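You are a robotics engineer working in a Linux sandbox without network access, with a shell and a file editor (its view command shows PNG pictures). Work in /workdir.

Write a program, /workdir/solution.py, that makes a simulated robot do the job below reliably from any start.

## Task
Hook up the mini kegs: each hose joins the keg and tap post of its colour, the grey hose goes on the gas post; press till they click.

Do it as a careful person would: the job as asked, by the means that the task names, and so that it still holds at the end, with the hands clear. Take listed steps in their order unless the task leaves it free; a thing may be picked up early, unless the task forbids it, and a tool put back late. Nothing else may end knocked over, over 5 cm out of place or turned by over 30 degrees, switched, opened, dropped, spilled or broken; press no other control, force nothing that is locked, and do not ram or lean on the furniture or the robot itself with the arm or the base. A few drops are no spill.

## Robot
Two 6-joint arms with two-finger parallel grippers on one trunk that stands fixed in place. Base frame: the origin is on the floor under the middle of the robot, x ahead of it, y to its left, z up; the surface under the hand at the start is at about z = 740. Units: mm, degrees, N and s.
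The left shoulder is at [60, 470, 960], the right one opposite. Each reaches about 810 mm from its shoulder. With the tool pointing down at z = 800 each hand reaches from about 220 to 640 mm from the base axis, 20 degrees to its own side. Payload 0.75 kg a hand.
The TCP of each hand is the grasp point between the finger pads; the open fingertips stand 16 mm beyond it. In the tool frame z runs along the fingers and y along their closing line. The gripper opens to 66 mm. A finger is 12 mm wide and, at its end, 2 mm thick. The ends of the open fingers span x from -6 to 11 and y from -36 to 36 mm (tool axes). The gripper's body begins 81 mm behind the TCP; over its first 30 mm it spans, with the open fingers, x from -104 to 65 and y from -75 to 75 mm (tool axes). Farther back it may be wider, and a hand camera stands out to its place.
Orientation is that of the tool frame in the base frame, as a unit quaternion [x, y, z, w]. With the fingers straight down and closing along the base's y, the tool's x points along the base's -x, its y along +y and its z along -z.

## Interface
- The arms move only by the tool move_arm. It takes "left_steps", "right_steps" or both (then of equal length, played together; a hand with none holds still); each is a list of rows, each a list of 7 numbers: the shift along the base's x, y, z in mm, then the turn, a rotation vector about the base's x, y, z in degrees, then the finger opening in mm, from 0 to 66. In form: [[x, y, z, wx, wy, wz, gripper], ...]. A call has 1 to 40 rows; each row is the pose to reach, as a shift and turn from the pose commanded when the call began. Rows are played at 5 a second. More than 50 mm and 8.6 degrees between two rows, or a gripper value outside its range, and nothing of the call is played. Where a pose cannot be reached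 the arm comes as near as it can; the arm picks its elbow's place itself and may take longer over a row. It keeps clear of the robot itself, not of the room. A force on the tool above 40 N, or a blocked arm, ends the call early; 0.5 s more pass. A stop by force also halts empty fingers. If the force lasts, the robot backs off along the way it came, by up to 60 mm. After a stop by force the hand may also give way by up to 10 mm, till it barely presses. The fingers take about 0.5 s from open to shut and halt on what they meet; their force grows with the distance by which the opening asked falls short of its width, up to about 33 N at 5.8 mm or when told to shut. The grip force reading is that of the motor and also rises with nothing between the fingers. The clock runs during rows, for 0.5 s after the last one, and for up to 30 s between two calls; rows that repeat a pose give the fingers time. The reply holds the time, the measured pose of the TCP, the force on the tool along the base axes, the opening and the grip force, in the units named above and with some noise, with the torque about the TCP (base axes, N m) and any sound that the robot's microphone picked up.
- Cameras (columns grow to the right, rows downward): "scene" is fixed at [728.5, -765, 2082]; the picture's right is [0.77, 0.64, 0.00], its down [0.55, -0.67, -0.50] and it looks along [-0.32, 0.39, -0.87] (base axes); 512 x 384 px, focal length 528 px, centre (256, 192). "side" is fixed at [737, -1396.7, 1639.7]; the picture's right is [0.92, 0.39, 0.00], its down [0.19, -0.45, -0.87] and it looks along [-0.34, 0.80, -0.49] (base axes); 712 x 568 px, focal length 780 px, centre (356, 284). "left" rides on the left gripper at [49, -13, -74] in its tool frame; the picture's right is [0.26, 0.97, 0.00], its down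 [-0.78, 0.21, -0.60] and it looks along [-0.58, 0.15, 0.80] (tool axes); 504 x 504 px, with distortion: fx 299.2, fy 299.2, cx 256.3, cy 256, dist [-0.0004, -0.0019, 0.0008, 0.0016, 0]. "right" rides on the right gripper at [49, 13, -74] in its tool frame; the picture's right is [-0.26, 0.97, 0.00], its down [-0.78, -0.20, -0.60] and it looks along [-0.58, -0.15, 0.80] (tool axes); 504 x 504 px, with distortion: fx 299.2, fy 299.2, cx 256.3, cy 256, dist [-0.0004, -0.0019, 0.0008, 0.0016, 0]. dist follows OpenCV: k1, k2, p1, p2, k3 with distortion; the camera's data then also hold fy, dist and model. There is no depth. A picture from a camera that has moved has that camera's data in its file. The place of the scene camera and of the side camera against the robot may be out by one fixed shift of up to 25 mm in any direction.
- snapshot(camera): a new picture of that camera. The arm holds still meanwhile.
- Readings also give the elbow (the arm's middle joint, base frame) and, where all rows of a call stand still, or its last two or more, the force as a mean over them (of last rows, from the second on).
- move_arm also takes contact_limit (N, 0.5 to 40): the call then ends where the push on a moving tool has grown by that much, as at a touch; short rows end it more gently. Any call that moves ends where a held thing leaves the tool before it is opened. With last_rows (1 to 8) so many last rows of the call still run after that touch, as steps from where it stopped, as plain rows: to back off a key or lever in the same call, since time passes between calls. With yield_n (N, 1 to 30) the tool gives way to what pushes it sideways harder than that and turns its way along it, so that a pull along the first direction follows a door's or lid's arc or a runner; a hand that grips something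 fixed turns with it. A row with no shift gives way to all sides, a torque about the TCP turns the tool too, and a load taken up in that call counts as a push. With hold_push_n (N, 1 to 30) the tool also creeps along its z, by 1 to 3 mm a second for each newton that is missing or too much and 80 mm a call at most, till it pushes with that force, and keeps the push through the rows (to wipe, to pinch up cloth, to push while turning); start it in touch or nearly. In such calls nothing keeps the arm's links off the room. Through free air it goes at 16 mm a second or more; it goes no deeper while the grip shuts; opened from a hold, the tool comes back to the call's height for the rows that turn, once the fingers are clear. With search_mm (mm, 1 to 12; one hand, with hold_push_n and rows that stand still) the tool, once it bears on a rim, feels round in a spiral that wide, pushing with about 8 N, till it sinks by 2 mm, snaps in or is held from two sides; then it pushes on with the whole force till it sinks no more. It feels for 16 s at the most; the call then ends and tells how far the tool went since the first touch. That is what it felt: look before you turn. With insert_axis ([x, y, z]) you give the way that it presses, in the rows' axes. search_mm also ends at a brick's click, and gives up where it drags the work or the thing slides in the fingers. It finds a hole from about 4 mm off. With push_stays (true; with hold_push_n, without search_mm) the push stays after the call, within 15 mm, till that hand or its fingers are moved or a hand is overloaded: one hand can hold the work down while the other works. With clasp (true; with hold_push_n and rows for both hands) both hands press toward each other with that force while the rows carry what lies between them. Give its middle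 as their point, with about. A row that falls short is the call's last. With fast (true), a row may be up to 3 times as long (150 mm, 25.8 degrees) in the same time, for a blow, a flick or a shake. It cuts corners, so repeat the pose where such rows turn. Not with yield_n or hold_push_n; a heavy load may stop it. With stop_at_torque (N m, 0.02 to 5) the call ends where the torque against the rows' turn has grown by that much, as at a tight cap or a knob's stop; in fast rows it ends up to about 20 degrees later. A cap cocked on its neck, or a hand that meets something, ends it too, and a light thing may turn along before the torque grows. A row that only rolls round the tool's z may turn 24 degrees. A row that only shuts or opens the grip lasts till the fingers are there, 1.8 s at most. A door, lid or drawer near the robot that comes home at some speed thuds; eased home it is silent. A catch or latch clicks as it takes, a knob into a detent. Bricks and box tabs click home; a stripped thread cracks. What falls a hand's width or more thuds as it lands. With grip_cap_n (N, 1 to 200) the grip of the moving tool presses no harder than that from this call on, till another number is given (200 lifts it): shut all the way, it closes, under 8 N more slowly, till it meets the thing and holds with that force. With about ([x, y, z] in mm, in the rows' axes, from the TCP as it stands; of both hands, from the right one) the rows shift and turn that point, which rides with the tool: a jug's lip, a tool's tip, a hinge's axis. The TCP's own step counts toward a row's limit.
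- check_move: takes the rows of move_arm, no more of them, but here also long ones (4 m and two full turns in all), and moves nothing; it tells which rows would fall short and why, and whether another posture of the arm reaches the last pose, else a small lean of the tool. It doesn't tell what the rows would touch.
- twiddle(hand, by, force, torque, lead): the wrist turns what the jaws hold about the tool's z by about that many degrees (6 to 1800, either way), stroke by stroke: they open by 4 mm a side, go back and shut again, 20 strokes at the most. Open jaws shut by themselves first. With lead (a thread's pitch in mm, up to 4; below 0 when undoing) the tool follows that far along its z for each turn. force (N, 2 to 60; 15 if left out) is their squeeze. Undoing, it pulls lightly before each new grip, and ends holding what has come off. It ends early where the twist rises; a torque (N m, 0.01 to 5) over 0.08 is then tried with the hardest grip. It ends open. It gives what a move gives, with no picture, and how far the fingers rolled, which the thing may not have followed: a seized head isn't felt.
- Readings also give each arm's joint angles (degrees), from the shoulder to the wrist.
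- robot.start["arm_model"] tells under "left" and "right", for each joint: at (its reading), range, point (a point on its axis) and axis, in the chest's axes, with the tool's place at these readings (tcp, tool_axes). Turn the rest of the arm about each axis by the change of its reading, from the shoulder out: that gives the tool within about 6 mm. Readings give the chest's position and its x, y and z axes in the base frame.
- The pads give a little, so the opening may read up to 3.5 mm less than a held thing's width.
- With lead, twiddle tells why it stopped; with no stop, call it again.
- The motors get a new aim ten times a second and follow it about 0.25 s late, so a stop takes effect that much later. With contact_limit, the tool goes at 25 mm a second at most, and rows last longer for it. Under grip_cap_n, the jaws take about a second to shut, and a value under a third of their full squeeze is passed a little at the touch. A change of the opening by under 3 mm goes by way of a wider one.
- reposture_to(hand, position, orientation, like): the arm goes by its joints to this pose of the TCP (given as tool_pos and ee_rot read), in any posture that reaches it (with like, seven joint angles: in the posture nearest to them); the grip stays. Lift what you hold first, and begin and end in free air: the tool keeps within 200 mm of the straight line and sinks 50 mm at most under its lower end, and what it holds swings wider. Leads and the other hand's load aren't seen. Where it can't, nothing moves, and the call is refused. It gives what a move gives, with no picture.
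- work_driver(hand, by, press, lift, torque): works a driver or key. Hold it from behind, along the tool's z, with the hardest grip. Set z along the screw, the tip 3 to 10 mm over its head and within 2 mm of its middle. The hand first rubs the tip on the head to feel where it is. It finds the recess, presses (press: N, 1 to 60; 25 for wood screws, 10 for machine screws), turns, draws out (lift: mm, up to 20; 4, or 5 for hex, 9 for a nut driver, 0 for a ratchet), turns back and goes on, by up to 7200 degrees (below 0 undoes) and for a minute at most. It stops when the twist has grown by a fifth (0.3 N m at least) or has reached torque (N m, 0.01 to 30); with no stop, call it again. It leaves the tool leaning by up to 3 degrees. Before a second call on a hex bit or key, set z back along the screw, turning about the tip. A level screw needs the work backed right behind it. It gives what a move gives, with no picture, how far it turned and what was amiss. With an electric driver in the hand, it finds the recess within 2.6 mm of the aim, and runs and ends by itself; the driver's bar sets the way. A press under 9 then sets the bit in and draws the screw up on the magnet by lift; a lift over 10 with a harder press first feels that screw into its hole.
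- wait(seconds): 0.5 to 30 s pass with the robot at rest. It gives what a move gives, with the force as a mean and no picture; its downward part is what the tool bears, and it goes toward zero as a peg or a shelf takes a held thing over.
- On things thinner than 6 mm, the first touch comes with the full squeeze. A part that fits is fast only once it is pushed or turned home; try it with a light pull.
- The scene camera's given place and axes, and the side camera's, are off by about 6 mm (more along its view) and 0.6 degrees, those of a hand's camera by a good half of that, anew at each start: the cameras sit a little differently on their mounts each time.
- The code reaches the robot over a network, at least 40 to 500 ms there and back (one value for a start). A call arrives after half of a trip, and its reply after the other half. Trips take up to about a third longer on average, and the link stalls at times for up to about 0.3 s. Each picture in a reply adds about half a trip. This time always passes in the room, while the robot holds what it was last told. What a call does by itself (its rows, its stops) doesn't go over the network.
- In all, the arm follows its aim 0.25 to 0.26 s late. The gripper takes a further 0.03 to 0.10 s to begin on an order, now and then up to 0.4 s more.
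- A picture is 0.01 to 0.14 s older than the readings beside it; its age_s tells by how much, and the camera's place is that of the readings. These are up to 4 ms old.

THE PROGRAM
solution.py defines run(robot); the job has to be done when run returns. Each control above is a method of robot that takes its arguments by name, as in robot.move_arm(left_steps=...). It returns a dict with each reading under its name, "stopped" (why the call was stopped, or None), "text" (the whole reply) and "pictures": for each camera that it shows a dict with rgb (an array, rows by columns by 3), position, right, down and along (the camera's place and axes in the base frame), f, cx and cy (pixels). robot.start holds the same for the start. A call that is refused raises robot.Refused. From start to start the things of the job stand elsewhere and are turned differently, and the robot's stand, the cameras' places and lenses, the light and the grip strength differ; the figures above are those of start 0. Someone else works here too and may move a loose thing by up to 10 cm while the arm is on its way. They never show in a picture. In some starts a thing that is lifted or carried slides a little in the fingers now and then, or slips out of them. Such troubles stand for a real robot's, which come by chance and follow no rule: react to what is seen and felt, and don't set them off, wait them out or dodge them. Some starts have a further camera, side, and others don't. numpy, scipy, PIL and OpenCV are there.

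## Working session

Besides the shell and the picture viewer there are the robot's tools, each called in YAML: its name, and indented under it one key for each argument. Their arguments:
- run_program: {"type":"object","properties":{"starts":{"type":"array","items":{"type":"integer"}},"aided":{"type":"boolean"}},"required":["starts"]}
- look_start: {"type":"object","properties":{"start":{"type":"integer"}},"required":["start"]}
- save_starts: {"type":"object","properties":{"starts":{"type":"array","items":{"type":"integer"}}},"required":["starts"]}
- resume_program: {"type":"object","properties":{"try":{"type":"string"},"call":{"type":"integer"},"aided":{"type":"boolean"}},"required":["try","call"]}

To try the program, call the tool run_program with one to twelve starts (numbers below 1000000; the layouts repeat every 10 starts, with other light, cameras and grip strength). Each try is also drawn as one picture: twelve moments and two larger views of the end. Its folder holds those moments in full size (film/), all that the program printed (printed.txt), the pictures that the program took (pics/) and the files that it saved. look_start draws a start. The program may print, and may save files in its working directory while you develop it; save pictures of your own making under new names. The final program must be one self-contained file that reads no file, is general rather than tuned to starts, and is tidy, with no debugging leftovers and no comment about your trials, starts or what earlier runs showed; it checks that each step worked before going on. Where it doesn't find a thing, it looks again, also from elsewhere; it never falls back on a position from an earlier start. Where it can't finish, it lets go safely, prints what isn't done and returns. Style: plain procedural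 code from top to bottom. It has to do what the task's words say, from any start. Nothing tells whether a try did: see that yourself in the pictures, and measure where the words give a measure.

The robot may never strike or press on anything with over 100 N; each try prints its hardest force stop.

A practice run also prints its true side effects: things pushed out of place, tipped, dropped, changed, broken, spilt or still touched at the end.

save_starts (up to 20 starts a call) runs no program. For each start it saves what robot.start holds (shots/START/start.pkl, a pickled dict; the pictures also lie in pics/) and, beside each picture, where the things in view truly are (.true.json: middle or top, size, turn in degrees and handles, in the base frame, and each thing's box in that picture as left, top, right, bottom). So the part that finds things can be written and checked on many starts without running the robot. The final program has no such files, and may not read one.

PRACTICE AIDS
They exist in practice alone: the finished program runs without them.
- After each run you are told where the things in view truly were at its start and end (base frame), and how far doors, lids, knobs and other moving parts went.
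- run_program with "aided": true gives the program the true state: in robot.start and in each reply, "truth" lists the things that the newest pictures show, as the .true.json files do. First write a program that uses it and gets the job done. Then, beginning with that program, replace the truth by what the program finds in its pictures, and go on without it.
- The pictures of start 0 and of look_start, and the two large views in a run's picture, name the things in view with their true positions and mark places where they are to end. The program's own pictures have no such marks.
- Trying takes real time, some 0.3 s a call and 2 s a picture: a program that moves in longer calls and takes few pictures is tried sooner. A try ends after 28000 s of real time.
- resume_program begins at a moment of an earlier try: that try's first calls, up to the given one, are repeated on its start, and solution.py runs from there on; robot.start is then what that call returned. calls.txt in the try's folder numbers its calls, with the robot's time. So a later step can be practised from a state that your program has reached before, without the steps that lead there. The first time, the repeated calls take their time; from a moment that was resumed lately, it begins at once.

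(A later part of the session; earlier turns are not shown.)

```bash
cd /workdir && cat src/p0_head.py src/p1_arm.py src/p5_plan.py
```

```text
"""Hook up the mini kegs: press each hose's plugs onto the posts of its colour.

Units are mm, degrees and N. A pose is a pair (position, rotation matrix) in the base frame.
"Read" poses are what the motors report; "true" poses are corrected by the calibration.
"""
import cv2
import numpy as np
from scipy.spatial.transform import Rotation

HANDS = ('left', 'right')
UP = np.array([0.0, 0.0, 1.0])
TABLE = 740.0


# ---------------------------------------------------------------- geometry

def unit(v):
    return v / np.linalg.norm(v, axis=-1, keepdims=True)


def wrap(angle):
    return (angle + 180.0) % 360.0 - 180.0


def ramp(value, low, high):
    return np.clip((value - low) / (high - low), 0, 1)


def heading(v):
    return np.degrees(np.arctan2(v[1], v[0]))


def towards(angle):
    return np.array([np.cos(np.radians(angle)), np.sin(np.radians(angle)), 0.0])


def angle_between(a, b):
    return np.degrees(np.arccos(np.clip(unit(a) @ unit(b), -1, 1)))


def rot_z(angle):
    c, s = np.cos(np.radians(angle)), np.sin(np.radians(angle))
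    return np.array([[c, -s, 0], [s, c, 0], [0, 0, 1]])


def rot_y(angle):
    c, s = np.cos(np.radians(angle)), np.sin(np.radians(angle))
    return np.array([[c, 0, s], [0, 1, 0], [-s, 0, c]])


def turn(vector):
    return cv2.Rodrigues(np.radians(np.asarray(vector, float)))[0]


def turn_vector(matrix):
    return Rotation.from_matrix(matrix).as_rotvec(degrees=True)


def leaning(azimuth, lean):
    """Tool axes with the fingers pointing down and, by `lean`, towards `azimuth`."""
    return rot_z(azimuth) @ rot_y(180.0 - lean)


# ---------------------------------------------------------------- the arms

JOINTS = [0, 1, 3, 4, 5, 6]
# How far each joint's command runs ahead before friction lets the joint follow.
SLACK = np.array([0.12, 0.7, 0.22, 0.2, 0.15, 0.1])
STIFFNESS = np.array([5.0, 5.0, 5.5, 1.5, 1.5, 1.5])  # N m per degree


def make_arm(start, hand):
    """Link lengths, camera mount and running state of one arm."""
    model = start['arm_model'][hand]
    points, joints = np.array(model['point']), np.array(model['at'])[JOINTS]
    sign = np.sign(model['axis'][0][2])
    upper = points[3] - points[1]
    arm = dict(hand=hand, sign=sign, shoulder=points[1] + start['chest position'],
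               upper=np.linalg.norm(upper), fore=np.linalg.norm(points[5] - points[3]),
               tool=np.linalg.norm(model['tcp'] - points[5]),
               crank=np.degrees(np.arctan2(upper @ towards(sign * joints[0]), upper[2])) - joints[1],
               limits=np.array(model['range'])[JOINTS], error=np.zeros(12), slack=np.zeros(6), gain=np.ones(3),
               grip=66.0, clicked=False)
    take_readings(arm, start)
    arm['command'] = arm['read']
    picture, axes = start['pictures'][hand], np.array(model['tool_axes']).T
    arm['mount'] = (axes.T @ (picture['position'] - arm['read'][0]), square(axes.T @ picture_axes(picture)))
    return arm


def square(matrix):
    u, _, v = np.linalg.svd(matrix)
    return u @ v


def picture_axes(picture):
    return square(np.array([picture['right'], picture['down'], picture['along']]).T)


def take_readings(arm, reply):
    hand = arm['hand']
    arm['read'] = (np.array(reply[hand + '_tool_pos'], float), Rotation.from_quat(reply[hand + '_ee_rot']).as_matrix())
    arm['joints'] = np.array(reply[hand + '_joint angles'])[JOINTS]
    arm['force'] = np.array(reply[hand + '_contact_force'], float)
    arm['opening'] = reply[hand + '_opening']


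def forward(arm, q):
    """Tool pose at the joint angles q."""
    sign = arm['sign']
    base = rot_z(sign * q[0])
    fore = base @ rot_y(q[1] + q[2])
    axes = fore @ rot_z(sign * q[3]) @ rot_y(q[4]) @ rot_z(sign * q[5])
    elbow = arm['shoulder'] + arm['upper'] * (base @ rot_y(q[1] + arm['crank']))[:, 2]
    return elbow + arm['fore'] * fore[:, 2] + arm['tool'] * axes[:, 2], axes


def inverse(arm, pose):
    """Joint angles for a tool pose, with the elbow up and the wrist bent down; None where the arm is too short."""
    sign, upper, fore = arm['sign'], arm['upper'], arm['fore']
    wrist = pose[0] - arm['tool'] * pose[1][:, 2] - arm['shoulder']
    span = np.linalg.norm(wrist)
    if not 100 < span < upper + fore - 1:
        return None
    elbow = np.degrees(np.arccos((span ** 2 - upper ** 2 - fore ** 2) / (2 * upper * fore)))
    rise = np.degrees(np.arctan2(np.hypot(*wrist[:2]), wrist[2])
                      - np.arccos((span ** 2 + upper ** 2 - fore ** 2) / (2 * span * upper)))
    rest = (rot_z(heading(wrist)) @ rot_y(rise + elbow)).T @ pose[1]
    roll, pitch = heading(rest[:, 2]), np.degrees(np.arccos(np.clip(rest[2, 2], -1, 1)))
    spin = heading([-rest[2, 0], rest[2, 1]])
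    return np.array([sign * heading(wrist), rise - arm['crank'], elbow + arm['crank'], sign * roll, pitch, sign * spin])


def corrected(arm, pose, q, error=None):
    """The true tool pose that belongs to a read pose taken at about the joint angles q."""
    error = arm['error'] if error is None else error
    (p0, r0), (p1, r1) = forward(arm, q), forward(arm, q + error[:6])
    change = r1 @ r0.T
    return p1 + change @ (pose[0] - p0), change @ pose[1]


def tool_pose(arm):
    return corrected(arm, arm['read'], arm['joints'])


def joints_for(arm, pose):
    """Joint readings that bring the tool truly to a pose, or None if it is not well within reach."""
    q = inverse(arm, pose)
    if q is None:
        return None
    q = q - arm['error'][:6]
    inside = np.all(q > arm['limits'][:, 0] + 4) and np.all(q < arm['limits'][:, 1] - 4)
    return q if inside and q[2] > arm['crank'] + 16 and q[4] > 14 else None


def rows_through(arm, poses, grip):
    here = arm['command']
    return [[*map(float, p - here[0]), *map(float, turn_vector(r @ here[1].T)), float(grip)] for p, r in poses]


def play(robot, arms, paths):
    """Send the hands named in `paths` through their read poses, one row each; returns the last reply."""
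    count = max(len(path) for path in paths.values())
    paths = {hand: path + path[-1:] * (count - len(path)) for hand, path in paths.items()}
    for first in range(0, count, 40):
        parts = {hand: path[first:first + 40] for hand, path in paths.items()}
        steps = {hand + '_steps': rows_through(arms[hand], part, arms[hand]['grip']) for hand, part in parts.items()}
        reply = robot.move_arm(**steps)
        if 'out of reach' in reply['text']:
            reply = dict(reply, stopped='out of reach')
        for arm in arms.values():
            take_readings(arm, reply)
        for hand, part in parts.items():
            arm = arms[hand]
            last = [q for pose in [arm['command'], *part][-5:] if (q := inverse(arm, pose)) is not None]
            for change in np.diff(last, axis=0) if last else ():
                arm['slack'] = np.clip(arm['slack'] + change, -SLACK, SLACK)
            arm['command'] = arm['read'] if reply['stopped'] else part[-1]
            arm['clicked'] |= any(sound in str(reply.get('heard')) for sound in ('snap', 'click'))
        if reply['stopped']:
            break
    return reply


def straight(first, last, step=30.0):
    """Poses along a straight line, without the first."""
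    shift, change = last[0] - first[0], turn_vector(last[1] @ first[1].T)
    count = int(max(1, np.ceil(np.linalg.norm(shift) / step), np.ceil(np.linalg.norm(change) / 8.2)))
    return [(first[0] + shift * k / count, turn(change * k / count) @ first[1]) for k in range(1, count + 1)]


def by_joints(arm, goals, step=35.0):
    """Read poses that take the arm through the joint angles in `goals`, each joint at an even pace."""
    first = inverse(arm, arm['command'])
    first = arm['joints'] if first is None else first
    path = [arm['command']]
    for begin, goal in zip([first, *goals], goals):
        knots = path[-1:] + [forward(arm, q) for q in np.linspace(begin, goal, 61)[1:]]
        cost = np.cumsum([max(np.linalg.norm(b[0] - a[0]) / step, np.linalg.norm(turn_vector(b[1] @ a[1].T)) / 6.5)
                          for a, b in zip(knots, knots[1:])])
        count = int(np.ceil(cost[-1] + 1e-6))
        for k in range(1, count + 1):
            path += straight(path[-1], knots[1 + min(59, np.searchsorted(cost, cost[-1] * k / count))], 45.0)
        path += path[-1:]
    return path[1:]


def steer(robot, arms, arm, goal, step=10.0):
    """One move to a true pose near by, which allows for the arm's sag and for the slack in its joints."""
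    wanted, now, aim = (inverse(arm, pose) for pose in (goal, arm['read'], arm['command']))
    if wanted is None:
        return None
    wanted = wanted - arm['error'][:6]
    now, aim = (arm['joints'] if q is None else q for q in (now, aim))
    change = wanted - now
    take_up = (np.sign(change) * SLACK - arm['slack']) * ramp(np.abs(change), 0.03, 0.15)
    return play(robot, arms, {arm['hand']: straight(arm['command'], forward(arm, aim + change + take_up), step)})


def deflection(arm, point, force):
    """How far beyond their places the joints must be commanded to exert a force at a point of the tool."""
    place, axes = forward(arm, arm['joints'])
    local = axes.T @ (point - tool_pose(arm)[0])
    moved = [forward(arm, arm['joints'] + change) for change in np.eye(6) * np.degrees(1e-4)]
    levers = np.array([p + r @ local - place - axes @ local for p, r in moved]) * 10
    return levers @ force / STIFFNESS

# ---------------------------------------------------------------- keeping clear
# A solid is a box with a rounded rim: its middle, its axes, its half sizes and the radius added around its z.

def rod(foot, axis, length, radius):
    return np.array([*(foot + axis * length / 2), *across(axis)[0], *across(axis)[1], *axis, 0, 0, length / 2, radius])


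def block(centre, axes, half):
    return np.array([*centre, *axes.T.ravel(), half[0] - 8, half[1] - 8, half[2], 8])


def clearances(points, solids):
    """The distance of each point from the nearest of some solids; below zero where it lies within one."""
    axes = solids[:, 3:12].reshape(-1, 3, 3)
    local = np.abs(axes @ points.T - axes @ solids[:, :3, None]) - solids[:, 12:15, None]
    side = np.sqrt(np.maximum(local[:, 0], 0) ** 2 + np.maximum(local[:, 1], 0) ** 2) - solids[:, 15:]
    outside = np.sqrt(np.maximum(side, 0) ** 2 + np.maximum(local[:, 2], 0) ** 2)
    return np.min(outside + np.minimum(np.maximum(side, local[:, 2]), 0), axis=0)


def clearance(points, solids):
    return clearances(points, solids).min()


def row_axes(posts):
    """Level axes of the row of posts: away from the robot, from the taps to the kegs, up."""
    return rot_z(heading(posts['keg', 'blue'] - posts['tap', 'grey']) - 90)


def fixed_solids(posts):
    """Kegs, manifold, posts and gas bottle, placed by the posts, and the robot's own platform."""
    axes, flat = row_axes(posts), np.array([1, 1, 0])
    taps = np.array([place for (kind, _), place in posts.items() if kind == 'tap']) * flat + TABLE * UP
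    kegs = np.array([place for (kind, _), place in posts.items() if kind == 'keg']) * flat + TABLE * UP
    length = np.ptp(taps @ axes[:, 1]) / 2 + 42
    bottle = posts['tap', 'grey'] * flat + TABLE * UP + axes @ [47, -116, 0]
    return np.array([block(taps.mean(0) + 35 * UP, axes, (25, length, 35)), rod(bottle, UP, 125, 38), rod(bottle, UP, 215, 24),
                     block([0, 0, TABLE + 115], np.eye(3), (205, 600, 28))]
                    + [rod(keg, UP, height, radius) for keg in kegs for height, radius in ((118, 56), (135, 46), (166, 33))]
                    + [rod(place - 15 * UP, UP, 15, RING[2]) for place in posts.values()]
                    + [rod(place, UP, NIPPLE[1], NIPPLE[2]) for place in posts.values()])


def plug_solids(plug):
    """A plug's barb with the start of its hose, its collar and its body."""
    return np.array([rod(plug['place'] + BARB_HEIGHT * plug['axis'], plug['barb'], 40, 4),
                     rod(plug['place'], plug['axis'], COLLAR[1], COLLAR[2]), rod(plug['place'], plug['axis'], CAP[1], BODY[2])])


def box_points(low, high, step=22.0):
    grid = np.stack(np.meshgrid(*[np.linspace(a, b, int((b - a) / step) + 2) for a, b in zip(low, high)]), -1).reshape(-1, 3)
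    return grid[np.any((grid == low) | (grid == high), axis=1)]


def finger_points(opening):
    corners = np.array([finger_corners(side, opening, length)[1] for side in (-1, 1) for length in (0, 5, 11, 18, 26, 36, 48, 62, 78)])
    return np.concatenate([corners, (corners + corners[:, [1, 0, 3, 2]])[:, ::2] / 2], 1).reshape(-1, 3)


# The hand behind its fingers: rail, camera, bracket and motor.
HAND = np.concatenate([box_points((-20, -75, -100), (20, 75, -75)), box_points((40, -32, -95), (62, 32, -72)),
                       box_points((-104, -30, -140), (-45, 30, -100), 35), box_points((-40, -30, -200), (25, 30, -110), 45)])
OPENING = 45.0
FINGERS = finger_points(OPENING)


def arm_points(arm, q, pose):
    """Points on the hand behind its fingers and on the underside of the forearm."""
    wrist = pose[0] - arm['tool'] * pose[1][:, 2]
    elbow = arm['shoulder'] + arm['upper'] * (rot_z(arm['sign'] * q[0]) @ rot_y(q[1] + arm['crank']))[:, 2]
    return np.concatenate([pose[0] + HAND @ pose[1].T, np.linspace(wrist, elbow, 10)[:7] - 35 * UP])


def retreat(pose, distance):
    """The pose from which the fingers come down on a plug, and to which they leave it."""
    return pose[0] + distance * unit(UP - pose[1][:, 2]), pose[1]


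def draw_back(pose):
    """The shift that gets flat fingers out from under a hose before they rise."""
    return -90 * ramp(pose[1][2, 2], -0.55, -0.35) * pose[1][:, 2]


def pose_cost(arm, pose, solids):
    """How awkward it is to bring the open fingers to a pose; infinite if out of reach or if anything is in the way."""
    joints, above = joints_for(arm, pose), joints_for(arm, retreat(pose, 60))
    if joints is None or above is None:
        return np.inf
    body, fingers = arm_points(arm, joints, pose), pose[0] + FINGERS @ pose[1].T
    lift = retreat(pose, 1)[0] - pose[0]
    near = solids[np.linalg.norm(solids[:, :2] - pose[0][:2], axis=1) < 330]
    room = min(body[:, 2].min() - TABLE, clearance(np.concatenate([body, body + 55 * lift + draw_back(pose)]), solids))
    tight = clearance(np.concatenate([fingers, fingers + 20 * lift, fingers + 45 * lift]), near) if len(near) else 99
    low = fingers[:, 2].min() - TABLE
    if room < 5 or tight < 1 or low < 0.5:
        return np.inf
    bend = min(joints[2], above[2]) - arm['crank']
    return (3 * ramp(room, 22, 5) ** 2 + 3 * ramp(tight, 9, 1) ** 2 + ramp(low, 5, 0) + 2 * ramp(bend, 45, 16) ** 2
            + ramp(joints[4], 35, 14) + 0.5 * ramp(abs(joints[5]), 90, 170) + 1.5 * ramp(abs(joints[3]), 35, 150))


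# ---------------------------------------------------------------- choosing what to do

# Ways to hold a plug: how far above its mouth, the lean of the fingers against its axis, and what that costs.
HOLDS = [(27, -20, 0.5), (26, 0, 0.0), (27, 15, 0.0), (27, 30, 0.2), (26, 45, 0.5), (25, 58, 1.2),
< truncated lines 333-357 >
...failed."""
    if pose[1][2, 2] > -0.4:
        return np.inf
    shut = FINGERS - np.sign(FINGERS) * [0, (OPENING - held['width']) / 2, 0]
    coming = FINGERS + 12 * (retreat(pose, 1)[0] - pose[0]) @ pose[1]
    room = clearance(np.concatenate([shut, (shut + FINGERS) / 2, FINGERS, coming]), plug_solids(held)[:1])
    x, y, back = np.abs((plug['cloud'] - pose[0]) @ pose[1] - [3, 0, 19]).T
    level = ((plug['cloud'] - pose[0]) @ pose[1][:, 2] < 19) & (x < 7 + 0.27 * back) & (y > held['width'] / 2 - 2)
    pinched, pushed = np.sum(level & (y < OPENING / 2 + 1)), np.sum(level & (y < OPENING / 2 + 3 + 0.44 * back))
    failures = sum(np.linalg.norm(pose[0] - place) < 25 and np.trace(pose[1].T @ axes) > 2.8 for place, axes in work['failed'])
    cost = 2 * ramp(room, 8, 0) ** 2 + 2 * ramp(pinched, 1, 20) + 0.7 * ramp(pushed, 1, 30) + 1.5 * failures
    return cost if room > 0.5 else np.inf


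def spin(arm, pose):
    """The heading of the fingers' closing line, counted on through whole turns of the wrist."""
    q = inverse(arm, pose)
    rough = 90 + arm['sign'] * (q[0] - q[5])
    return rough + wrap(heading(pose[1][:, 1]) - rough)


def hose_winding(work, plug, arm, pose):
    """How an upright plug's hose is wound round it, for a hand that takes it at a pose."""
    anchor = np.mean([plug['hose'][-1], *other_ends(work, plug)], axis=0)
    wound = bearings(plug, np.vstack([plug['hose'], anchor]))[-1]
    return (anchor, heading(anchor - plug['place']), wound + spin(arm, pose)) if is_upright(plug) else None


def winding_cost(held, spot, spun):
    """A hose that gets wound round its plug comes under the mouth."""
    if held['winding'] is None:
        return 0.0
    anchor, bearing, wound = held['winding']
    wound += wrap(heading(anchor - spot) - bearing) - spun
    return 4 * ramp(abs(wound - 0.6 * held['lead']), 80, 200) + 3 * ramp(abs(wound), 150, 220)


def upright_pose(held, spot, azimuth):
    """The tool pose that stands a held plug on a spot with its barb towards `azimuth`."""
    axes = rot_z(azimuth) @ np.array([held['barb'], np.cross(held['axis'], held['barb']), held['axis']])
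    return spot - axes @ held['place'], axes


def obstacles(work, without=None):
    plugs = [plug for plug in [*work['plugs'], *work['seated'].values()] if plug is not without]
    return np.concatenate([work['fixed'], *map(plug_solids, plugs)])


def without_post(solids, post):
    return solids[(np.linalg.norm(solids[:, :2] - post[:2], axis=1) > 8) | (solids[:, 2] < post[2] - 12)]


def barb_cost(work, key, azimuth, lead):
    """A hose should leave its post to the front, and keep off the posts that are still free."""
    ends = work['posts'][key] + np.array([50 * towards(azimuth), 55 * towards(azimuth + lead)])
    free = [place for other, place in work['posts'].items() if other != key and other not in work['seated']]
    return (1.2 * ramp(towards(azimuth + 0.6 * lead) @ row_axes(work['posts'])[:, 0], -1, 0.8) ** 1.5
            + sum(2 * ramp(np.linalg.norm((ends - place)[:, :2], axis=1).min(), 55, 25) for place in free))


def best_seat(work, arm, held, key, memo):
    """The cost of the best way to put a held plug on a post, and the barb's azimuth for it."""
    post, axes = work['posts'][key], upright_pose(held, UP, 0)[1]
    offset, hold = heading(axes[:, 1]), (arm['hand'], *np.round([*held['place'], *held['axis']], 2))
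    if hold not in memo:
        solids = without_post(obstacles(work), post)
        poses = {way: upright_pose(held, post, way - offset) for way in range(0, 360, 15)}
        memo[hold] = [(way, cost + 5 * ramp(axes[2, 2], -0.55, 0), spin(arm, pose))
                      for way, pose in poses.items() if (cost := pose_cost(arm, pose, solids)) < np.inf]
    return min([(cost + barb_cost(work, key, way - offset, held['lead']) + winding_cost(held, post, spun), way - offset)
                for way, cost, spun in memo[hold]], default=(np.inf, 0))


def post_for(work, plug):
    """The post that a loose plug belongs on: of a hose's two plugs, the one further along the row goes to the keg."""
    free = [key for key in work['posts'] if key[1] == plug['colour'] and key not in work['seated']]
    twins = [other for other in work['plugs'] if other['colour'] == plug['colour'] and other is not plug]
    if len(free) == 2 and twins:
        return 'keg' if (middle(plug) - middle(twins[0])) @ row_axes(work['posts'])[:, 1] > 0 else 'tap', plug['colour']
    return min(free, key=lambda key: np.linalg.norm(work['posts'][key] - middle(plug)))


def other_ends(work, plug):
    """The middle of the plug at the other end of a plug's hose, in a list that is empty if there is none."""
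    return [middle(other) for other in [*work['plugs'], *work['seated'].values()]
            if other['colour'] == plug['colour'] and other is not plug]


def drag_cost(ends, spot):
    """The cost of taking a plug so far that its hose drags the other end along."""
    return sum(4 * ramp(np.linalg.norm(end - spot), 470, 620) for end in ends)


def hose_ends(work, colour, loose):
    """Where the ends of a hose are while only these plugs are still loose."""
    ends = {key: place for key, place in work['posts'].items() if key[1] == colour}
    return ends | {post_for(work, plug): middle(plug) for plug in loose if plug['colour'] == colour}


def covering(work, plug, loose, spot):
    """How surely a plug's hose sweeps or covers a spot when the plug goes to its post, from 0 to 1."""
    key = post_for(work, plug)
    post, ends = work['posts'][key], hose_ends(work, plug['colour'], loose)
    last = sum(other['colour'] == plug['colour'] for other in loose) == 1
    slack = HOSE_LENGTH - max(np.linalg.norm(end - post) for other, end in ends.items() if other != key) if last else 0
    swept = np.array([post, *ends.values()], np.float32)[:, :2].copy()
    return ramp(cv2.pointPolygonTest(swept, (float(spot[0]), float(spot[1])), True) + 0.2 * slack, -50, 0)


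def order_costs(work, loose, memo):
    """For each loose plug, the least that the hoses disturb each other in all if it is the next to be connected."""
    state = tuple(map(id, loose))
    if state not in memo:
        memo[state] = []
        for plug in loose:
            key, others = post_for(work, plug), [other for other in loose if other['colour'] != plug['colour']]
            ends = [end for other, end in hose_ends(work, plug['colour'], loose).items() if other != key]
            hoses = [spot for colour in {other['colour'] for other in others}
                     for spot in np.linspace(*hose_ends(work, colour, loose).values(), 5)[1:4]]
            memo[state].append(sum(3 * covering(work, plug, loose, middle(other)) for other in others)
                               + sum(0.3 * covering(work, plug, loose, spot) for spot in hoses) + drag_cost(ends, work['posts'][key])
                               + min(order_costs(work, [other for other in loose if other is not plug], memo), default=0))
    return memo[state]


def in_the_way(work, spot):
    """How surely one of the drink hoses will sweep or cover a spot."""
    loose = [plug for plug in work['plugs'] if plug['colour'] != 'grey']
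    return max([covering(work, plug, state, spot) for plug in loose for state in (loose, [plug])], default=0)


def free_spots(work, plug, key):
    """Open places on the table where a plug can be stood for a better grasp, best first, each with its cost."""
    post, axes = work['posts'][key], row_axes(work['posts'])
    spots = (post * [1, 1, 0] + TABLE * UP) + level_grid((-190, -120), (-300, 301), 0, 20).reshape(-1, 3) @ axes.T
    others = [other for other in work['plugs'] if other is not plug]
    hoses = sum(level_colours(plug['views'], (spots + 3 * UP + 12 * towards(angle))[None].astype(np.float32))[0].max(1)
                for angle in range(0, 360, 45))
    costs = [np.linalg.norm(spot - plug['place']) / 200 + np.linalg.norm((spot - post)[:2]) / 300 + drag_cost(other_ends(work, plug), spot)
             + sum(6 * ramp(np.linalg.norm((middle(other) + 15 * other['barb'] - spot)[:2]), 95, 45) for other in others)
             + (6 * in_the_way(work, spot) if plug['colour'] == 'grey' else 0) + 3 * ramp(spot[0], 345, 300)
             for spot in spots] + np.minimum(hoses, 1.5)
    return [(costs[k], spots[k]) for k in np.argsort(costs)[[0, 2, 5, 9, 14, 20, 30, 45]]]


def in_room(held, pose):
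    """A held plug in the base frame, for a given tool pose."""
    return dict(held, place=pose[0] + pose[1] @ held['place'], axis=pose[1] @ held['axis'], barb=pose[1] @ held['barb'])


def best_stand(work, arm, held, plug, key, spots):
    """The cost and the tool pose of the best way to put a held plug down: upright if it can be, else lying."""
    solids, best = obstacles(work, plug), (np.inf, None)
    shoulder = work['arms']['left' if key[0] == 'keg' else 'right']['shoulder']
    lean = np.degrees(np.arctan2(-held['axis'][0], -held['axis'][2]))
    for cost, spot in spots:
        inward = heading(unit(shoulder - spot) - 0.5 * row_axes(work['posts'])[:, 0])
        ways = [(extra, upright_pose(held, spot + 2 * UP, inward + change))
                for change, extra in ((0, 0), (-30, 0.3), (30, 0.3), (180, 1), (-60, 1.2), (60, 1.2), (150, 1.4), (210, 1.4))]
        for change in (0, -35, 35, -70, 70):
            axes = leaning(inward + change + 180 * (lean < 0), np.clip(lean - np.copysign(90, lean), -25, 35))
            lying = in_room(held, (np.zeros(3), axes))
            lowest = min(underside(lying['place'], lying['axis']), (FINGERS @ axes.T)[:, 2].min() - 3)
            ways.append((9 + abs(change) / 50, (spot + (2 - lowest) * UP, axes)))
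        for extra, pose in ways:
            if cost + extra < best[0] and (total := cost + extra + pose_cost(arm, pose, solids)) < best[0]:
                best = min(best, (total + winding_cost(held, spot, spin(arm, pose)), pose), key=lambda way: way[0])
    return best


def ways_to_take(work, plug, limit):
    """All grasps of a plug that cost less than `limit`, the cheapest first."""
    solids, picks = obstacles(work, plug), []
    for height, lean, base in HOLDS:
        for side, extra in SIDE_TILTS if is_upright(plug) and height > COLLAR[1] else SIDE_TILTS[:1]:
            for azimuth in range(0, 360, 15) if base + extra < limit else ():
                grasp = (height, lean, azimuth, side)
                pose, held = grasp_pose(plug, grasp)
                own = base + extra + grasp_cost(work, plug, pose, held)
                for arm in work['arms'].values():
                    if own < limit and (cost := own + pose_cost(arm, pose, solids)) < limit:
                        picks.append(dict(cost=cost, arm=arm, grasp=grasp, pose=pose, plug=plug,
                                          held=dict(held, winding=hose_winding(work, plug, arm, pose))))
    return sorted(picks, key=lambda pick: pick['cost'])


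def plan_plug(work, plug, limit, may_seat):
    """The cheapest job under `limit` that takes a plug to its post, or to a better place on the table; else None."""
    key, picks, memo, best = post_for(work, plug), ways_to_take(work, plug, limit), {}, None
    for pick in picks if may_seat else ():
        if pick['cost'] < limit and (cost := pick['cost'] + best_seat(work, pick['arm'], pick['held'], key, memo)[0]) < limit:
            best, limit = dict(pick, kind='seat', key=key, cost=cost), cost
    extra = STAND_COST + 2 * work['stood'].count(key)
    picks = [pick for pick in picks if pick['cost'] + extra < limit]
    spots = free_spots(work, plug, key) if picks else []
    for pick in picks[:6] + picks[6:60:4]:
        if pick['cost'] + extra < limit:
            cost = pick['cost'] + extra + 0.5 * best_stand(work, pick['arm'], pick['held'], plug, key, spots)[0]
            if cost < limit:
                best, limit = dict(pick, kind='stand', key=key, cost=cost), cost
    return best


def untangling_slides(work):
    """Slides over the table that would free a hose which is wedged in another plug: the plug, its shift and a cost."""
    for plug in work['plugs']:
        for other in work['plugs']:
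            hose, offsets = plug['hose'], plug['hose'] - other['place']
            gaps = np.linalg.norm(offsets[:, :2], axis=1) + 99 * (offsets[:, 2] > CAP[1] + 6)
            k = np.argmin(gaps)
            if other['colour'] != plug['colour'] and is_upright(other) and gaps[k] < 11 and k < len(hose) - 4:
                along = heading(hose[k + 4] - hose[max(k - 4, 0)])
                for angle in (-120, -90, -60, 60, 90, 120):
                    way, aslant = towards(along + angle), abs(np.sin(np.radians(angle)))
                    cost = 3 * (1 - aslant) - 0.1 * offsets[k] @ way
                    yield plug, way * (55 + 0.9 * k) / aslant, cost
                    if offsets[k, 2] < BARB_HEIGHT - 8:
                        yield other, -way * 50 / aslant, cost


def plan_slide(work):
    """The cheapest job that frees a wedged hose; None if there is none, or no way to do it."""
    best, limit, picks = None, 14.0, {}
    for plug, change, cost in untangling_slides(work):
        key, solids = post_for(work, plug), obstacles(work, plug)
        shape = np.vstack([rims(plug['place'], plug['axis'], COLLAR)[::5], rims(plug['place'], plug['axis'], BODY)[::5], plug['hose'][:1]])
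        cost += sum(2 * ramp(clearance(shape + share * change, solids), 10, -8) for share in (0.35, 0.7, 1.0))
        cost += 6 * ramp(plug['place'][0] + change[0], 300, 250) + 5 * work['slid'].count(key)
        if cost < limit and id(plug) not in picks:
            picks[id(plug)] = [pick for pick in ways_to_take(work, plug, 8) if pick['grasp'][0] > COLLAR[1]][:60]
        for pick in picks.get(id(plug), ()):
            goal = (pick['pose'][0] + change + 3 * UP, pick['pose'][1])
            if cost + pick['cost'] < limit and (total := cost + pick['cost'] + pose_cost(pick['arm'], goal, solids)) < limit:
                best, limit = dict(pick, kind='slide', key=key, cost=total, change=change), total
    return best


def choose_job(work):
    """What to do next: the plug whose hose disturbs the others least. The gas comes last, but may be set aside early."""
    drinks = [plug for plug in work['plugs'] if plug['colour'] != 'grey']
    costs = order_costs(work, drinks, {})
    queue = [(2 * (cost - min(costs)) + 3 * work['refused'].count(post_for(work, plug)), plug, True) for cost, plug in zip(costs, drinks)]
    for plug in work['plugs']:
        if plug['colour'] == 'grey':
            queue.append((30.0, plug, True))
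            if drinks and (in_the_way(work, middle(plug)) > 0.6 or min(gap(plug, other) for other in drinks) < 60):
                queue.append((-7.0, plug, False))
    best, limit = None, 70.0
    for rank, plug, may_seat in sorted(queue, key=lambda entry: entry[0]):
        job = plan_plug(work, plug, limit - rank, may_seat) if rank < limit else None
        if job:
            best, limit = job, rank + job['cost']
    return best
```

```bash
cd /workdir && cat src/p4_plugs.py; cat dev/trace.py; cat dev/xh.py dev/x5.py xbuild.sh
```

```text
def part_pattern(part):
    """Where a coloured part of a plug, and the rim around it, show when seen from 0, 10 ... 180 degrees off its axis."""
    u, v = np.meshgrid(*[np.linspace(-1.6, 1.6, 65) * part[2]] * 2, indexing='ij')
    middle, patterns = (part[0] + part[1]) / 2, []
    for angle in np.radians(np.arange(0, 181, 10)):
        label = np.zeros(u.shape)
        for foot, top, radius in (COLLAR, BODY, CAP)[::1 if angle < np.pi / 2 else -1]:
            bulge = np.sqrt(np.maximum(radius ** 2 - v ** 2, 0)) * abs(np.cos(angle))
            label[(np.abs(v) < radius) & (u > (foot - middle) * np.sin(angle) - bulge)
                  & (u < (top - middle) * np.sin(angle) + bulge)] = radius
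        own = (label == part[2]).astype(np.float32)
        rim = cv2.dilate(own, disc(17)) * np.isin(label, (0, BODY[2]))
        patterns.append([cv2.resize(layer, (13, 13), interpolation=cv2.INTER_AREA).ravel() for layer in (own, rim)])
    return np.stack([u[2::5, 2::5].ravel(), v[2::5, 2::5].ravel()], 1).astype(np.float32), np.array(patterns)


PATTERNS = {part: part_pattern(part) for part in (COLLAR, CAP)}


def plug_scores(views, colour, places, axes):
    """How well plugs of a colour at these places and with these axes explain the pictures, up to 1."""
    total, weights = 0.0, 0.0
    for part, (spots, patterns) in PATTERNS.items():
        middles = places + axes * (part[0] + part[1]) / 2
        for view in views:
            sight = view['camera'][0] - middles
            distance = np.linalg.norm(sight, axis=1, keepdims=True)
            sideways = unit(np.cross(sight, axes) + 1e-6)
            steps = np.stack([np.cross(sideways, sight / distance), sideways], 1)
            centre = project(view, middles)[:, None].astype(np.float32)
            pixels = centre + spots @ (project(view, middles[:, None] + steps).astype(np.float32) - centre)
            maps, clear = colour_maps(view)
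            angle = np.degrees(np.arccos(np.clip(np.sum(sight / distance * axes, 1), -1, 1)))
            pattern = patterns[np.rint(angle / 10).astype(int)]
            fit = np.einsum('nkp,np->nk', pattern, sample(maps[COLOURS.index(colour)], pixels))
            seen = np.einsum('nkp,np->nk', pattern, sample(clear, pixels))
            weight = np.sqrt(seen[:, 0]) * part[2] * np.minimum(1.5, 280 / distance[:, 0])
            total = total + weight * (fit[:, 0] / (seen[:, 0] + 0.5) - fit[:, 1] / (seen[:, 1] + 0.5))
            weights = weights + weight
    return total / (weights + 15)


def hunt(score, places, axes, shift, tip):
    """The best of these plug poses, improved by random steps that begin with the size of `shift` and `tip`."""
    dice = np.random.default_rng(0)
    for size in (1.0, 0.7, 0.45, 0.25):
        best = np.argsort(-score(places, axes))[np.arange(96) % 6]
        steps = dice.normal(size=(2, 96, 3)) * size * (np.arange(96) >= 6)[:, None]
        middles = places[best] + 22 * axes[best] + steps[0] * shift
        axes = unit(axes[best] + steps[1] * np.radians(tip))
        places = middles - 22 * axes
    scores = score(places, axes)
    return places[np.argmax(scores)], axes[np.argmax(scores)], scores.max()


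def fit_plug(views, colour, place, axis, spread, reach=3.0, barb=None):
    """Fit a plug by its cap and its collar. From near by, its barb is given, and the cap's mirrored foot is left out."""
    def hiders(view, place, axis, part):
        faces_cap = (view['camera'][0] - place - axis * part[1]) @ axis > 0
        solids = [rims(place, axis, BODY, 0.7)] if faces_cap == (part is COLLAR) else []
        if barb is not None and part is CAP and faces_cap:
            solids.append(rims(place, axis, (BARB_HEIGHT, CAP[0], CAP[2] - 0.2)))
        if barb is not None and part is COLLAR and barb @ (view['camera'][0] - place) > 0:
            solids.append(rims(place + BARB_HEIGHT * axis, barb, (BODY[2], 42, 5.5)))
        return solids

    return fit_outlines(views, colour, place, axis, [CAP, COLLAR], hiders, spread, reach)


def underside(places, axes):
    """The height of the lowest point of plugs."""
    lean = np.linalg.norm(axes[..., :2], axis=-1)
    return places[..., 2] + np.minimum(-COLLAR[2] * lean, BODY[1] * axes[..., 2] - BODY[2] * lean)


def find_barb(views, colour, place, axis):
    """The direction of a plug's barb, a bright and streaky stem at which the hose begins, and how sure it is."""
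    first, second = across(axis)
    angles = np.radians(np.arange(0, 360, 4.0))[:, None]
    ways = np.cos(angles) * first + np.sin(angles) * second
    stems = place + axis * BARB_HEIGHT + ways[:, None] * np.array([17, 21, 25, 29, 32, 38, 40])[:, None]
    offsets = np.array([-7, -3.6, -2.4, -1.2, 0, 1.2, 2.4, 3.6, 7])[:, None]
    total, weights = 0.0, 0.2
    for view in views:
        sight = view['camera'][0] - stems[:, 0]
        pixels = project(view, stems[:, :, None] + unit(np.cross(sight, ways))[:, None, None] * offsets)
        maps, clear = colour_maps(view)
        light = np.log(sample(view['rgb'], pixels[:, :5]) + 10.0)
        white = light.min(3).mean(1)
        cues = [ramp(white[:, 2:7].max(1) - white[:, [0, 8]].max(1), 0, 0.8),
                ramp(np.abs(np.diff(light.mean((1, 3))[:, 1:8], 2)).mean(1), 0, 0.25),
                sample(maps[COLOURS.index(colour)], pixels[:, 5:, 3:6]).mean((1, 2)),
                sample(maps[:3].max(0), pixels[:, :5, 3:6]).mean((1, 2))]
        weight = sample(clear, pixels[..., 4, :]).min(1) * np.minimum(2, 280 / np.linalg.norm(sight, axis=1)) ** 2
        total, weights = total + weight * np.array(cues), weights + weight
    bright, streaky, hose, coloured = total / weights
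    scores = (bright + 0.05) * (streaky + 0.05) * (hose + 0.5) * (1.1 - coloured)
    scores *= ramp(stems[:, 4, 2], TABLE - 6, TABLE) + 1e-3
    best = np.argmax(scores)
    return unit((np.maximum(scores - 0.6 * scores[best], 0) * (ways @ ways[best] > 0.9)) @ ways), scores[best]


def middle(plug):
    return plug['place'] + 22 * plug['axis']


def gap(plug, other):
    return np.linalg.norm(middle(plug) - middle(other))


def plug_near(views, colour, spot, solids):
    """The plug that fits best near a patch of its colour, which may be its cap or its collar."""
    views = [view for view in seeing(views, spot, 480) if clearance(np.linspace(spot, view['camera'][0], 40), solids) > 0]
    views = sorted(views, key=lambda view: np.linalg.norm(view['camera'][0] - spot))[:4]
    if not views:
        return None
    axes = np.array([rot_z(azimuth) @ rot_y(tilt) @ UP for tilt in (3, 22, 45, 70, 92) for azimuth in range(0, 360, 20)] * 2)
    places = spot - axes * np.repeat([44, 6.5], len(axes) // 2)[:, None]
    places[:, 2] += np.maximum(TABLE - underside(places, axes), 0 if spot[2] > TABLE + 50 else -100)

    def score(places, axes):
        height = underside(places, axes) - TABLE
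        return plug_scores(views, colour, places, axes) - 0.1 * ramp(height, 6, 25) - 0.4 * ramp(height, -2, -15)

    place, axis, likeness = hunt(score, places, axes, 4.0, 10.0)
    if likeness < 0.2:
        return None
    place, axis, quality = fit_plug(views, colour, place, axis, (5, 5, 5, 12, 12))
    barb, sure = find_barb(views, colour, place, axis)
    merit = likeness * quality * (0.7 + 0.3 * ramp(sure, 0.03, 0.2)) * ramp(place[0], 200, 240)
    merit *= 0.6 if len(views) < 2 else 1.0
    return dict(colour=colour, place=place, axis=axis, barb=barb, views=views, merit=merit)


def find_plugs(views, wanted, solids, y_range=(-640, 640)):
    """The loose plugs in some views, at most as many of each colour as `wanted` says."""
    grids = np.array([level_grid((210, 660), y_range, TABLE + height, 2.5) for height in (16, 44)])
    spots = np.array([round_spots(level_colours(views, grid), -5, 9, 2.5) for grid in grids])
    plugs = []
    for colour, count in wanted.items():
        left, found, tries = spots[..., COLOURS.index(colour)], [], 0
        while left.max() > 0.08 and tries < count + 4 and sum(plug['merit'] > 0.35 for plug in found) < count:
            spot = grids[np.unravel_index(np.argmax(left), left.shape)].astype(float)
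            left[np.linalg.norm(grids - spot, axis=-1) < 20] = 0
            if clearance(spot[None], solids) < 4:
                continue
            plug, tries = plug_near(views, colour, spot, solids), tries + 1
            if plug and plug['merit'] > 0.13 and clearance(middle(plug)[None], solids) > 4:
                if all(plug['merit'] > other['merit'] or gap(plug, other) > 30 for other in found):
                    found = [other for other in found if gap(plug, other) > 30] + [plug]
                if plug['merit'] > 0.35:
                    left[np.linalg.norm(grids - middle(plug), axis=-1) < 36] = 0
        plugs += sorted(found, key=lambda plug: -plug['merit'])[:count]
    return plugs


def plug_on(views, colour, post):
    """The plug that stands on a post, or None if the views show none."""
    place, axis, likeness = hunt(lambda places, axes: plug_scores(views, colour, places, axes),
                                 np.tile(post + 2 * UP, (6, 1)), np.tile(UP, (6, 1)), 2.0, 2.0)
    place, axis, quality = fit_plug(views, colour, place, axis, (2, 2, 4, 3, 3))
    plug = dict(colour=colour, place=place, axis=axis, barb=find_barb(views, colour, place, axis)[0], views=views, merit=likeness * quality)
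    return plug if plug['merit'] > 0.12 else None


def swung(held, place, axis):
    """A held plug at a new place and with a new axis; its barb turns along."""
    barb = turn(np.degrees(np.cross(held['axis'], axis))) @ held['barb']
    return dict(held, place=place, axis=axis, barb=unit(barb - (barb @ axis) * axis))


def fit_in_hand(view, held):
    """Where a plug that may have slid or swung sits between the fingers, in the tool frame; None if not seen."""
    (place, axes), camera = view['tool'], view['camera']
    maps = np.array([cv2.morphologyEx(layer, cv2.MORPH_OPEN, disc(5)) for layer in colour_maps(view)[0]])
    views = [dict(view, maps=maps, camera=(axes.T @ (camera[0] - place), axes.T @ camera[1]))]
    swings = [rot_y(angle) for angle in range(-120, 121, 10) for _ in range(9)]
    slides = np.tile(np.arange(-16, 17, 4), len(swings) // 9)
    places = np.array([PAD + swing @ (held['place'] + slide * held['axis'] - PAD) for swing, slide in zip(swings, slides)])

    def score(places, axes):
        slid = np.linalg.norm(places + axes * ((PAD - held['place']) @ held['axis']) - PAD, axis=1)
        return plug_scores(views, held['colour'], places, axes) + 0.1 * ramp(axes @ held['axis'], 0, 1) - 0.02 * slid

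    place, axis, _ = hunt(score, places, swings @ held['axis'], np.array([3.5, 0.7, 3.5]), np.array([6, 2, 6]))
    fits = [fit_plug(views, held['colour'], held['place'], held['axis'], (1.5, 1, 1.5, 1.5, 2), 1.5, held['barb']),
            fit_plug(views, held['colour'], place, axis, (5, 2, 5, 5, 8), 3.0, swung(held, place, axis)['barb'])]
    places, axes, qualities = map(np.array, zip(*fits))
    best = np.argmax(qualities + score(places, axes) + [0.2, 0])
    return dict(swung(held, places[best], axes[best]), quality=qualities[best]) if qualities[best] > 0.35 else None


# ---------------------------------------------------------------- finding hoses

def hose_maps(view, plugs):
    """How well each pixel fits the middle of a hose of each colour, and whether it is clear of fingers and plugs."""
    maps, clear = colour_maps(view)
    maps, clear = cv2.merge(list(maps)), clear.copy()
    for plug in plugs:
        for part in (COLLAR, BODY, CAP) if project(view, plug['place']).min() > -100 else ():
            cv2.fillConvexPoly(clear, cv2.convexHull(project(view, rims(plug['place'], plug['axis'], part, 0.5)).astype(np.int32)), 0)
    wide = cv2.morphologyEx(cv2.morphologyEx(maps, cv2.MORPH_CLOSE, np.ones((3, 3))), cv2.MORPH_OPEN, disc(19))
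    thin = cv2.dilate(maps * (1 - cv2.dilate(wide, disc(3))) * clear[..., None], disc(3))
    return np.minimum(1.15 * cv2.GaussianBlur(thin, (0, 0), 1.5), 1) * clear[..., None], clear


def hose_scores(views, maps, points):
    """How well the views agree on a hose of each colour at some points; one view alone counts for less."""
    votes, voters = 0.0, 0.0
    for view, (fit, clear) in zip(views, maps):
        pixels = project(view, points.astype(np.float32), [part.astype(np.float32) for part in view['camera']])
        votes, voters = votes + sample(fit, pixels), voters + sample(clear, pixels)
    return (votes + 0.25 * np.maximum(2 - voters, 0)[..., None]) / np.maximum(voters, 2)[..., None]


def follow_hose(views, maps, plug, solids, length):
    """The points, 6 mm apart, along which a plug's hose most likely runs, as far as it shows."""
    paths = (plug['place'] + BARB_HEIGHT * plug['axis'] + 34 * plug['barb'])[None, None]
    dice, ways, totals = np.random.default_rng(0), plug['barb'][None], np.zeros((1, 1))
    for count in range(int(length / 6)):
        parents, limber = np.arange(1500) % len(paths), 1.0 if count > 5 else 3.0
        tips = paths[parents, -1] + 6 * unit(ways[parents] + limber * dice.normal(size=(1500, 3)) * dice.uniform(0.03, 0.5, (1500, 1)))
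        tips[:, 2] = np.maximum(tips[:, 2], TABLE + 3)
        steps = unit(tips - paths[parents, -1])
        gain = hose_scores(views, maps, tips)[:, COLOURS.index(plug['colour'])] ** 2 - (clearances(tips, solids) < 0)
        gain -= 0.3 + 3 * (1 - np.sum(steps * ways[parents], 1)) / limber ** 2
        gain -= np.any(np.linalg.norm(paths[parents, :-4] - tips[:, None], axis=2) < 8, axis=1)
        order = np.argsort(-totals[parents, -1] - gain)
        best = order[np.sort(np.unique(np.rint(np.c_[tips / 2.5, steps * 2.5][order]), axis=0, return_index=True)[1])[:300]]
        paths = np.concatenate([paths[parents[best]], tips[best, None]], 1)
        ways, totals = steps[best], np.c_[totals[parents[best]], totals[parents[best], -1] + gain[best]]
        if totals[0, -1] < totals[0].max() - 4:
            break
    return paths[0, :np.argmax(totals[0]) + 1]


def hose_cloud(views, maps, spot, solids):
    """Points on all hoses around a spot."""
    grid = np.array([level_grid((spot[0] - 60, spot[0] + 60), (spot[1] - 60, spot[1] + 60), height, 3.0)
                     for height in np.arange(max(spot[2] - 36, TABLE - 3), spot[2] + 50, 3.0)])
    scores = hose_scores(views, maps, grid)
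    points = grid[2:-2][np.minimum(scores[:-4], scores[4:]).max(-1) > 0.72]
    return points[clearances(points, solids) > 4]


def bearings(plug, points):
    """How far a line of points has gone round a plug from its barb, counted on through whole turns."""
    offsets = points - plug['place']
    return np.degrees(np.unwrap(np.arctan2(offsets @ np.cross(plug['axis'], plug['barb']), offsets @ plug['barb'])))


# ---- development trace
import time as _time, pickle as _pickle
np.set_printoptions(precision=1, suppress=True, linewidth=220)
_LOG = open('dbg.txt', 'w'); _S = dict(clock=0, pic=0, t0=_time.time(), views=[])
def _log(*a): print('%4.0f' % _S['clock'], *a, file=_LOG, flush=True)
def _pl(p): return '%s%s t%.0f b%.0f m%.2f' % (p['colour'][0:3], np.round(middle(p)).astype(int), angle_between(p['axis'], UP), heading(p['barb']), p.get('merit', 0))
def _hd(h): return None if h is None else 'pad%s lean%.0f roll%.1f q%.2f' % (np.array([np.cross(h['axis'], PAD - h['place'])[1], h['place'][1], (PAD - h['place']) @ h['axis']]), np.degrees(np.arctan2(-h['axis'][0], -h['axis'][2])), np.degrees(h['axis'][1]), h.get('quality', 0))
def _wrap(name, after):
    inner = globals()[name]
    def outer(*a, **k):
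        t = _time.process_time(); r = inner(*a, **k); after(r, _time.process_time() - t, *a, **k); return r
    globals()[name] = outer
def _play(r, t, robot, arms, paths, **k):
    _S['clock'] = r['clock']
    if r['stopped'] or r.get('heard', 'snap') != 'snap': _log('    !', list(paths), str(r['stopped']).replace('the force on the tool passed its limit at', '').replace('stopped in ', '').replace('; the commanded pose is now the measured one', '').split('(the read')[0], r.get('heard'), *['%s %s' % (tool_pose(arms[h])[0], arms[h]['opening']) for h in paths])
    if r['stopped'] or 'thud' in str(r.get('heard')) or 'pop' in str(r.get('heard')):
        cv2.imwrite('stop%d.jpg' % _S['clock'], robot.snapshot(camera='scene')['pictures']['scene']['rgb'][..., ::-1]) if _S.get('scene', 1) else 0
    if _S.get('press'):
        a, p, post = _S['press']; near = [x for x in r.get('truth') or [] if 'plug' in x['name'] and np.linalg.norm(x['centre'] - post - 25 * UP) < 45]
        _S['trace'].append('%.0f/%.0fN%s%s' % ((tool_pose(a)[0] - p[0])[2], a['force'][2], '<%.0f,t%.0f>' % (near[0]['centre'][2] - (941 if post[2] > 870 else 845), near[0]['tilt']) if near else '', '*' * (r.get('heard') == 'snap')))
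_wrap('play', _play)
def _look(r, t, robot, arm):
    _S['views'].append({k: v for k, v in r.items()}); r['n'] = _S['views'][-1]['n'] = _S['pic']; _S['pic'] += 1
    _S['views'][-1]['truth'] = _S.get('truth'); _S['views'][-1]['clock'] = _S['clock']
    _S['views'][-1]['rgb'] = cv2.imencode('.jpg', r['rgb'], [1, 96])[1]
_wrap('look', _look)
def _ready(r, t, robot):
    _S['work'] = r
    if r:
        for v in _S['views']: place_view(r['arms'][v['hand']], v)
        _log('ready %.0fs' % t, {k[0][0] + k[1][0]: np.round(p).astype(int).tolist() for k, p in r['posts'].items()})
_wrap('get_ready', _ready)
_wrap('take_stock', lambda r, t, work, views, *a: _log(' stock %.1fs' % t, [v['n'] for v in views][-3:], '; '.join(_pl(p) for p in work['plugs'] if p['views'] and any(p['views'][0] is v for v in views)), '| all', len(work['plugs'])))
_wrap('trace_hoses', lambda r, t, work, views, plugs: _log('  hoses', *['%s n%d lead%.0f w%.0f c%d;' % (p['colour'][:3], len(p['hose']), p['lead'], bearings(p, p['hose'])[-1], len(p['cloud'])) for p in plugs]))
def _job(r, t, work):
    if r and r['plug']['fresh']: _log('JOB %.1fs' % t, r['kind'].upper(), *r['key'], r['arm']['hand'], r['grasp'], '%.1f' % r['cost'], _pl(r['plug']), r.get('change', ''))
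_wrap('choose_job', lambda r, t, work: _job(r, t, work) if r or not work['plugs'] else _log('JOB None', [_pl(p) for p in work['plugs']]))
_wrap('plan_slide', _job)
_wrap('travel', lambda r, t, work, arm, goal, *a, **k: None if r else _log('  travel FAILED', goal[0], tool_pose(arm)[0]))
_wrap('settle', lambda r, t, work, arm, goal, within, tries: _log('  settle off', goal[0] - tool_pose(arm)[0], within) if r > np.hypot(*within) + .5 else None)
_wrap('fit_plug', lambda r, t, views, c, place, axis, spread, *a: _log('  refit #%d' % views[0]['n'], r[0] - place, 'q%.2f' % r[2]) if spread[0] == 9 else None)
_wrap('set_grip', lambda r, t, work, arm, o: _log('  grip %.1f' % arm['opening']) if o == 0 else None)
_wrap('take', lambda r, t, *a: r or _log('  take FAILED'))
def _hand(r, t, view, held):
    _log('  hand #%d open%.1f' % (view['n'], view['opening']), _hd(r)); _S['views'][view['n']].update(prior=held, fit=r)
_wrap('fit_in_hand', _hand)
_wrap('fit_post', lambda r, t, views, c, place, *a: _log('  post', r[0] - place, 'q%.2f' % r[1]) if a else None)
_wrap('leave', lambda r, t, work, arm, *a: _log('  LEFT' if arm['grip'] else '  LOST', _pl(work['plugs'][-1])))
_wrap('search', lambda r, t, *a: _log('SEARCHED'))
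_wrap('plug_on', lambda r, t, views, c, post: _log(' on', c, post.astype(int), [v['n'] for v in views], r and '%s t%.0f m%.2f' % (r['place'] - post, angle_between(r['axis'], UP), r['merit'])))
_wrap('press_again', lambda r, t, work, key, plug: _log(' AGAIN', key, key in work['seated'], [a['clicked'] for a in work['arms'].values()]))
_press = press
def press(work, arm, pose, *a):
    _S['press'], _S['trace'] = (arm, pose, a[0]), []
    r = _press(work, arm, pose, *a); _S['press'] = None
    _log('  PRESS', 'ok' if r is None else 'MISS', 'b%.0f' % heading(_S['barb'](pose)), ' '.join(_S['trace'][(4 if r is None else 1):]), (tool_pose(arm)[0] - pose[0])[:2], 'n%d' % len(_S['trace'])); return r
_wrap('upright_pose', lambda r, t, held, *a: _S.update(barb=lambda pose: pose[1] @ held['barb']))
class _Proxy:
    def __init__(s, r): s.r = r
    def __getattr__(s, n): return getattr(s.r, n)
    def snapshot(s, **k):
        r = s.r.snapshot(**k); _S['truth'] = r.get('truth')
        if r.get('heard'): _log('    ! snapshot heard', r['heard'])
        return r
_run = run
def run(robot):
    try: _run(_Proxy(robot))
    finally:
        w = _S.get('work') or {}
        _log('END real %.0fs pics %d seated %d' % (_time.time() - _S['t0'], _S['pic'], len(w.get('seated', []))))
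        _pickle.dump((w.get('arms'), w.get('posts'), _S['views']), open('views.pkl', 'wb'))

# ---- experiment helpers
def _strip(p): return {k: v for k, v in p.items() if k != 'views'}
def save_state(name, work, **extra):
    w = dict(work, robot=None, plugs=[_strip(p) for p in work['plugs']], seated={k: _strip(p) for k, p in work['seated'].items()})
    _pickle.dump((w, extra), open(f'/workdir/cache/{name}.pkl', 'wb'))
def load_state(name, robot):
    w, extra = _pickle.load(open(f'/workdir/cache/{name}.pkl', 'rb')); w['robot'] = robot; _S['work'] = w
    for a in w['arms'].values(): take_readings(a, robot.start)
    return w, extra
def plug_of(work, colour, sign): return max([p for p in work['plugs'] if p['colour'] == colour], key=lambda p: sign * p['place'][1])
def load_work(run, robot, grips):
    import glob
    arms, posts, V = _pickle.load(open(glob.glob(f'/workdir/runs/{run}*/views.pkl')[0], 'rb'))
    for a in arms.values():
        take_readings(a, robot.start); a['command'] = a['read']; a['grip'] = grips[a['hand']]; a['clicked'] = False
    w = dict(robot=robot, arms=arms, posts=posts, fixed=fixed_solids(posts), plugs=[], seated={}, failed=[], stood=[], slid=[], refused=[])
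    _S['work'] = w
    return w, V
def _run(robot): experiment(robot)
CASES = [('025_start131', 49), ('025_start131', 56), ('025_start131', 72), ('025_start131', 86), ('025_start133', 55), ('025_start133', 122), ('025_start136', 50), ('025_start136', 57), ('025_start134', 110), ('025_start135', 67), ('025_start132', 68), ('024_start120', 119)]
def experiment(robot):
    best = []
    for run, n in CASES:
        arms, posts, V = _pickle.load(open(f'/workdir/runs/{run}/views.pkl', 'rb')); v = V[n]
        best.append((np.linalg.norm(v['read'][0] - robot.start[v['hand'] + '_tool_pos']), run, n, v['hand']))
    _, run, n, hand = min(best)
    work, V = load_work(run, robot, {h: 0. if h == hand else 45. for h in HANDS})
    arm, held = work['arms'][hand], V[n]['fit']
    key = min([k for k in work['posts'] if k[1] == held['colour']], key=lambda k: np.linalg.norm(work['posts'][k] - tool_pose(arm)[0]))
    azimuth = heading(tool_pose(arm)[1] @ held['barb'])
    globals()['best_seat'] = lambda *a: (0, azimuth)
    done = connect(work, arm, held, key)[1]
    print(run, n, done, ''.join(l for l in open('dbg.txt') if 'PRESS' in l or '!' in l))
#!/bin/bash
cd /workdir; cat src/p*.py dev/trace.py dev/xh.py dev/$1.py > solution.py; python -m py_compile solution.py
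```

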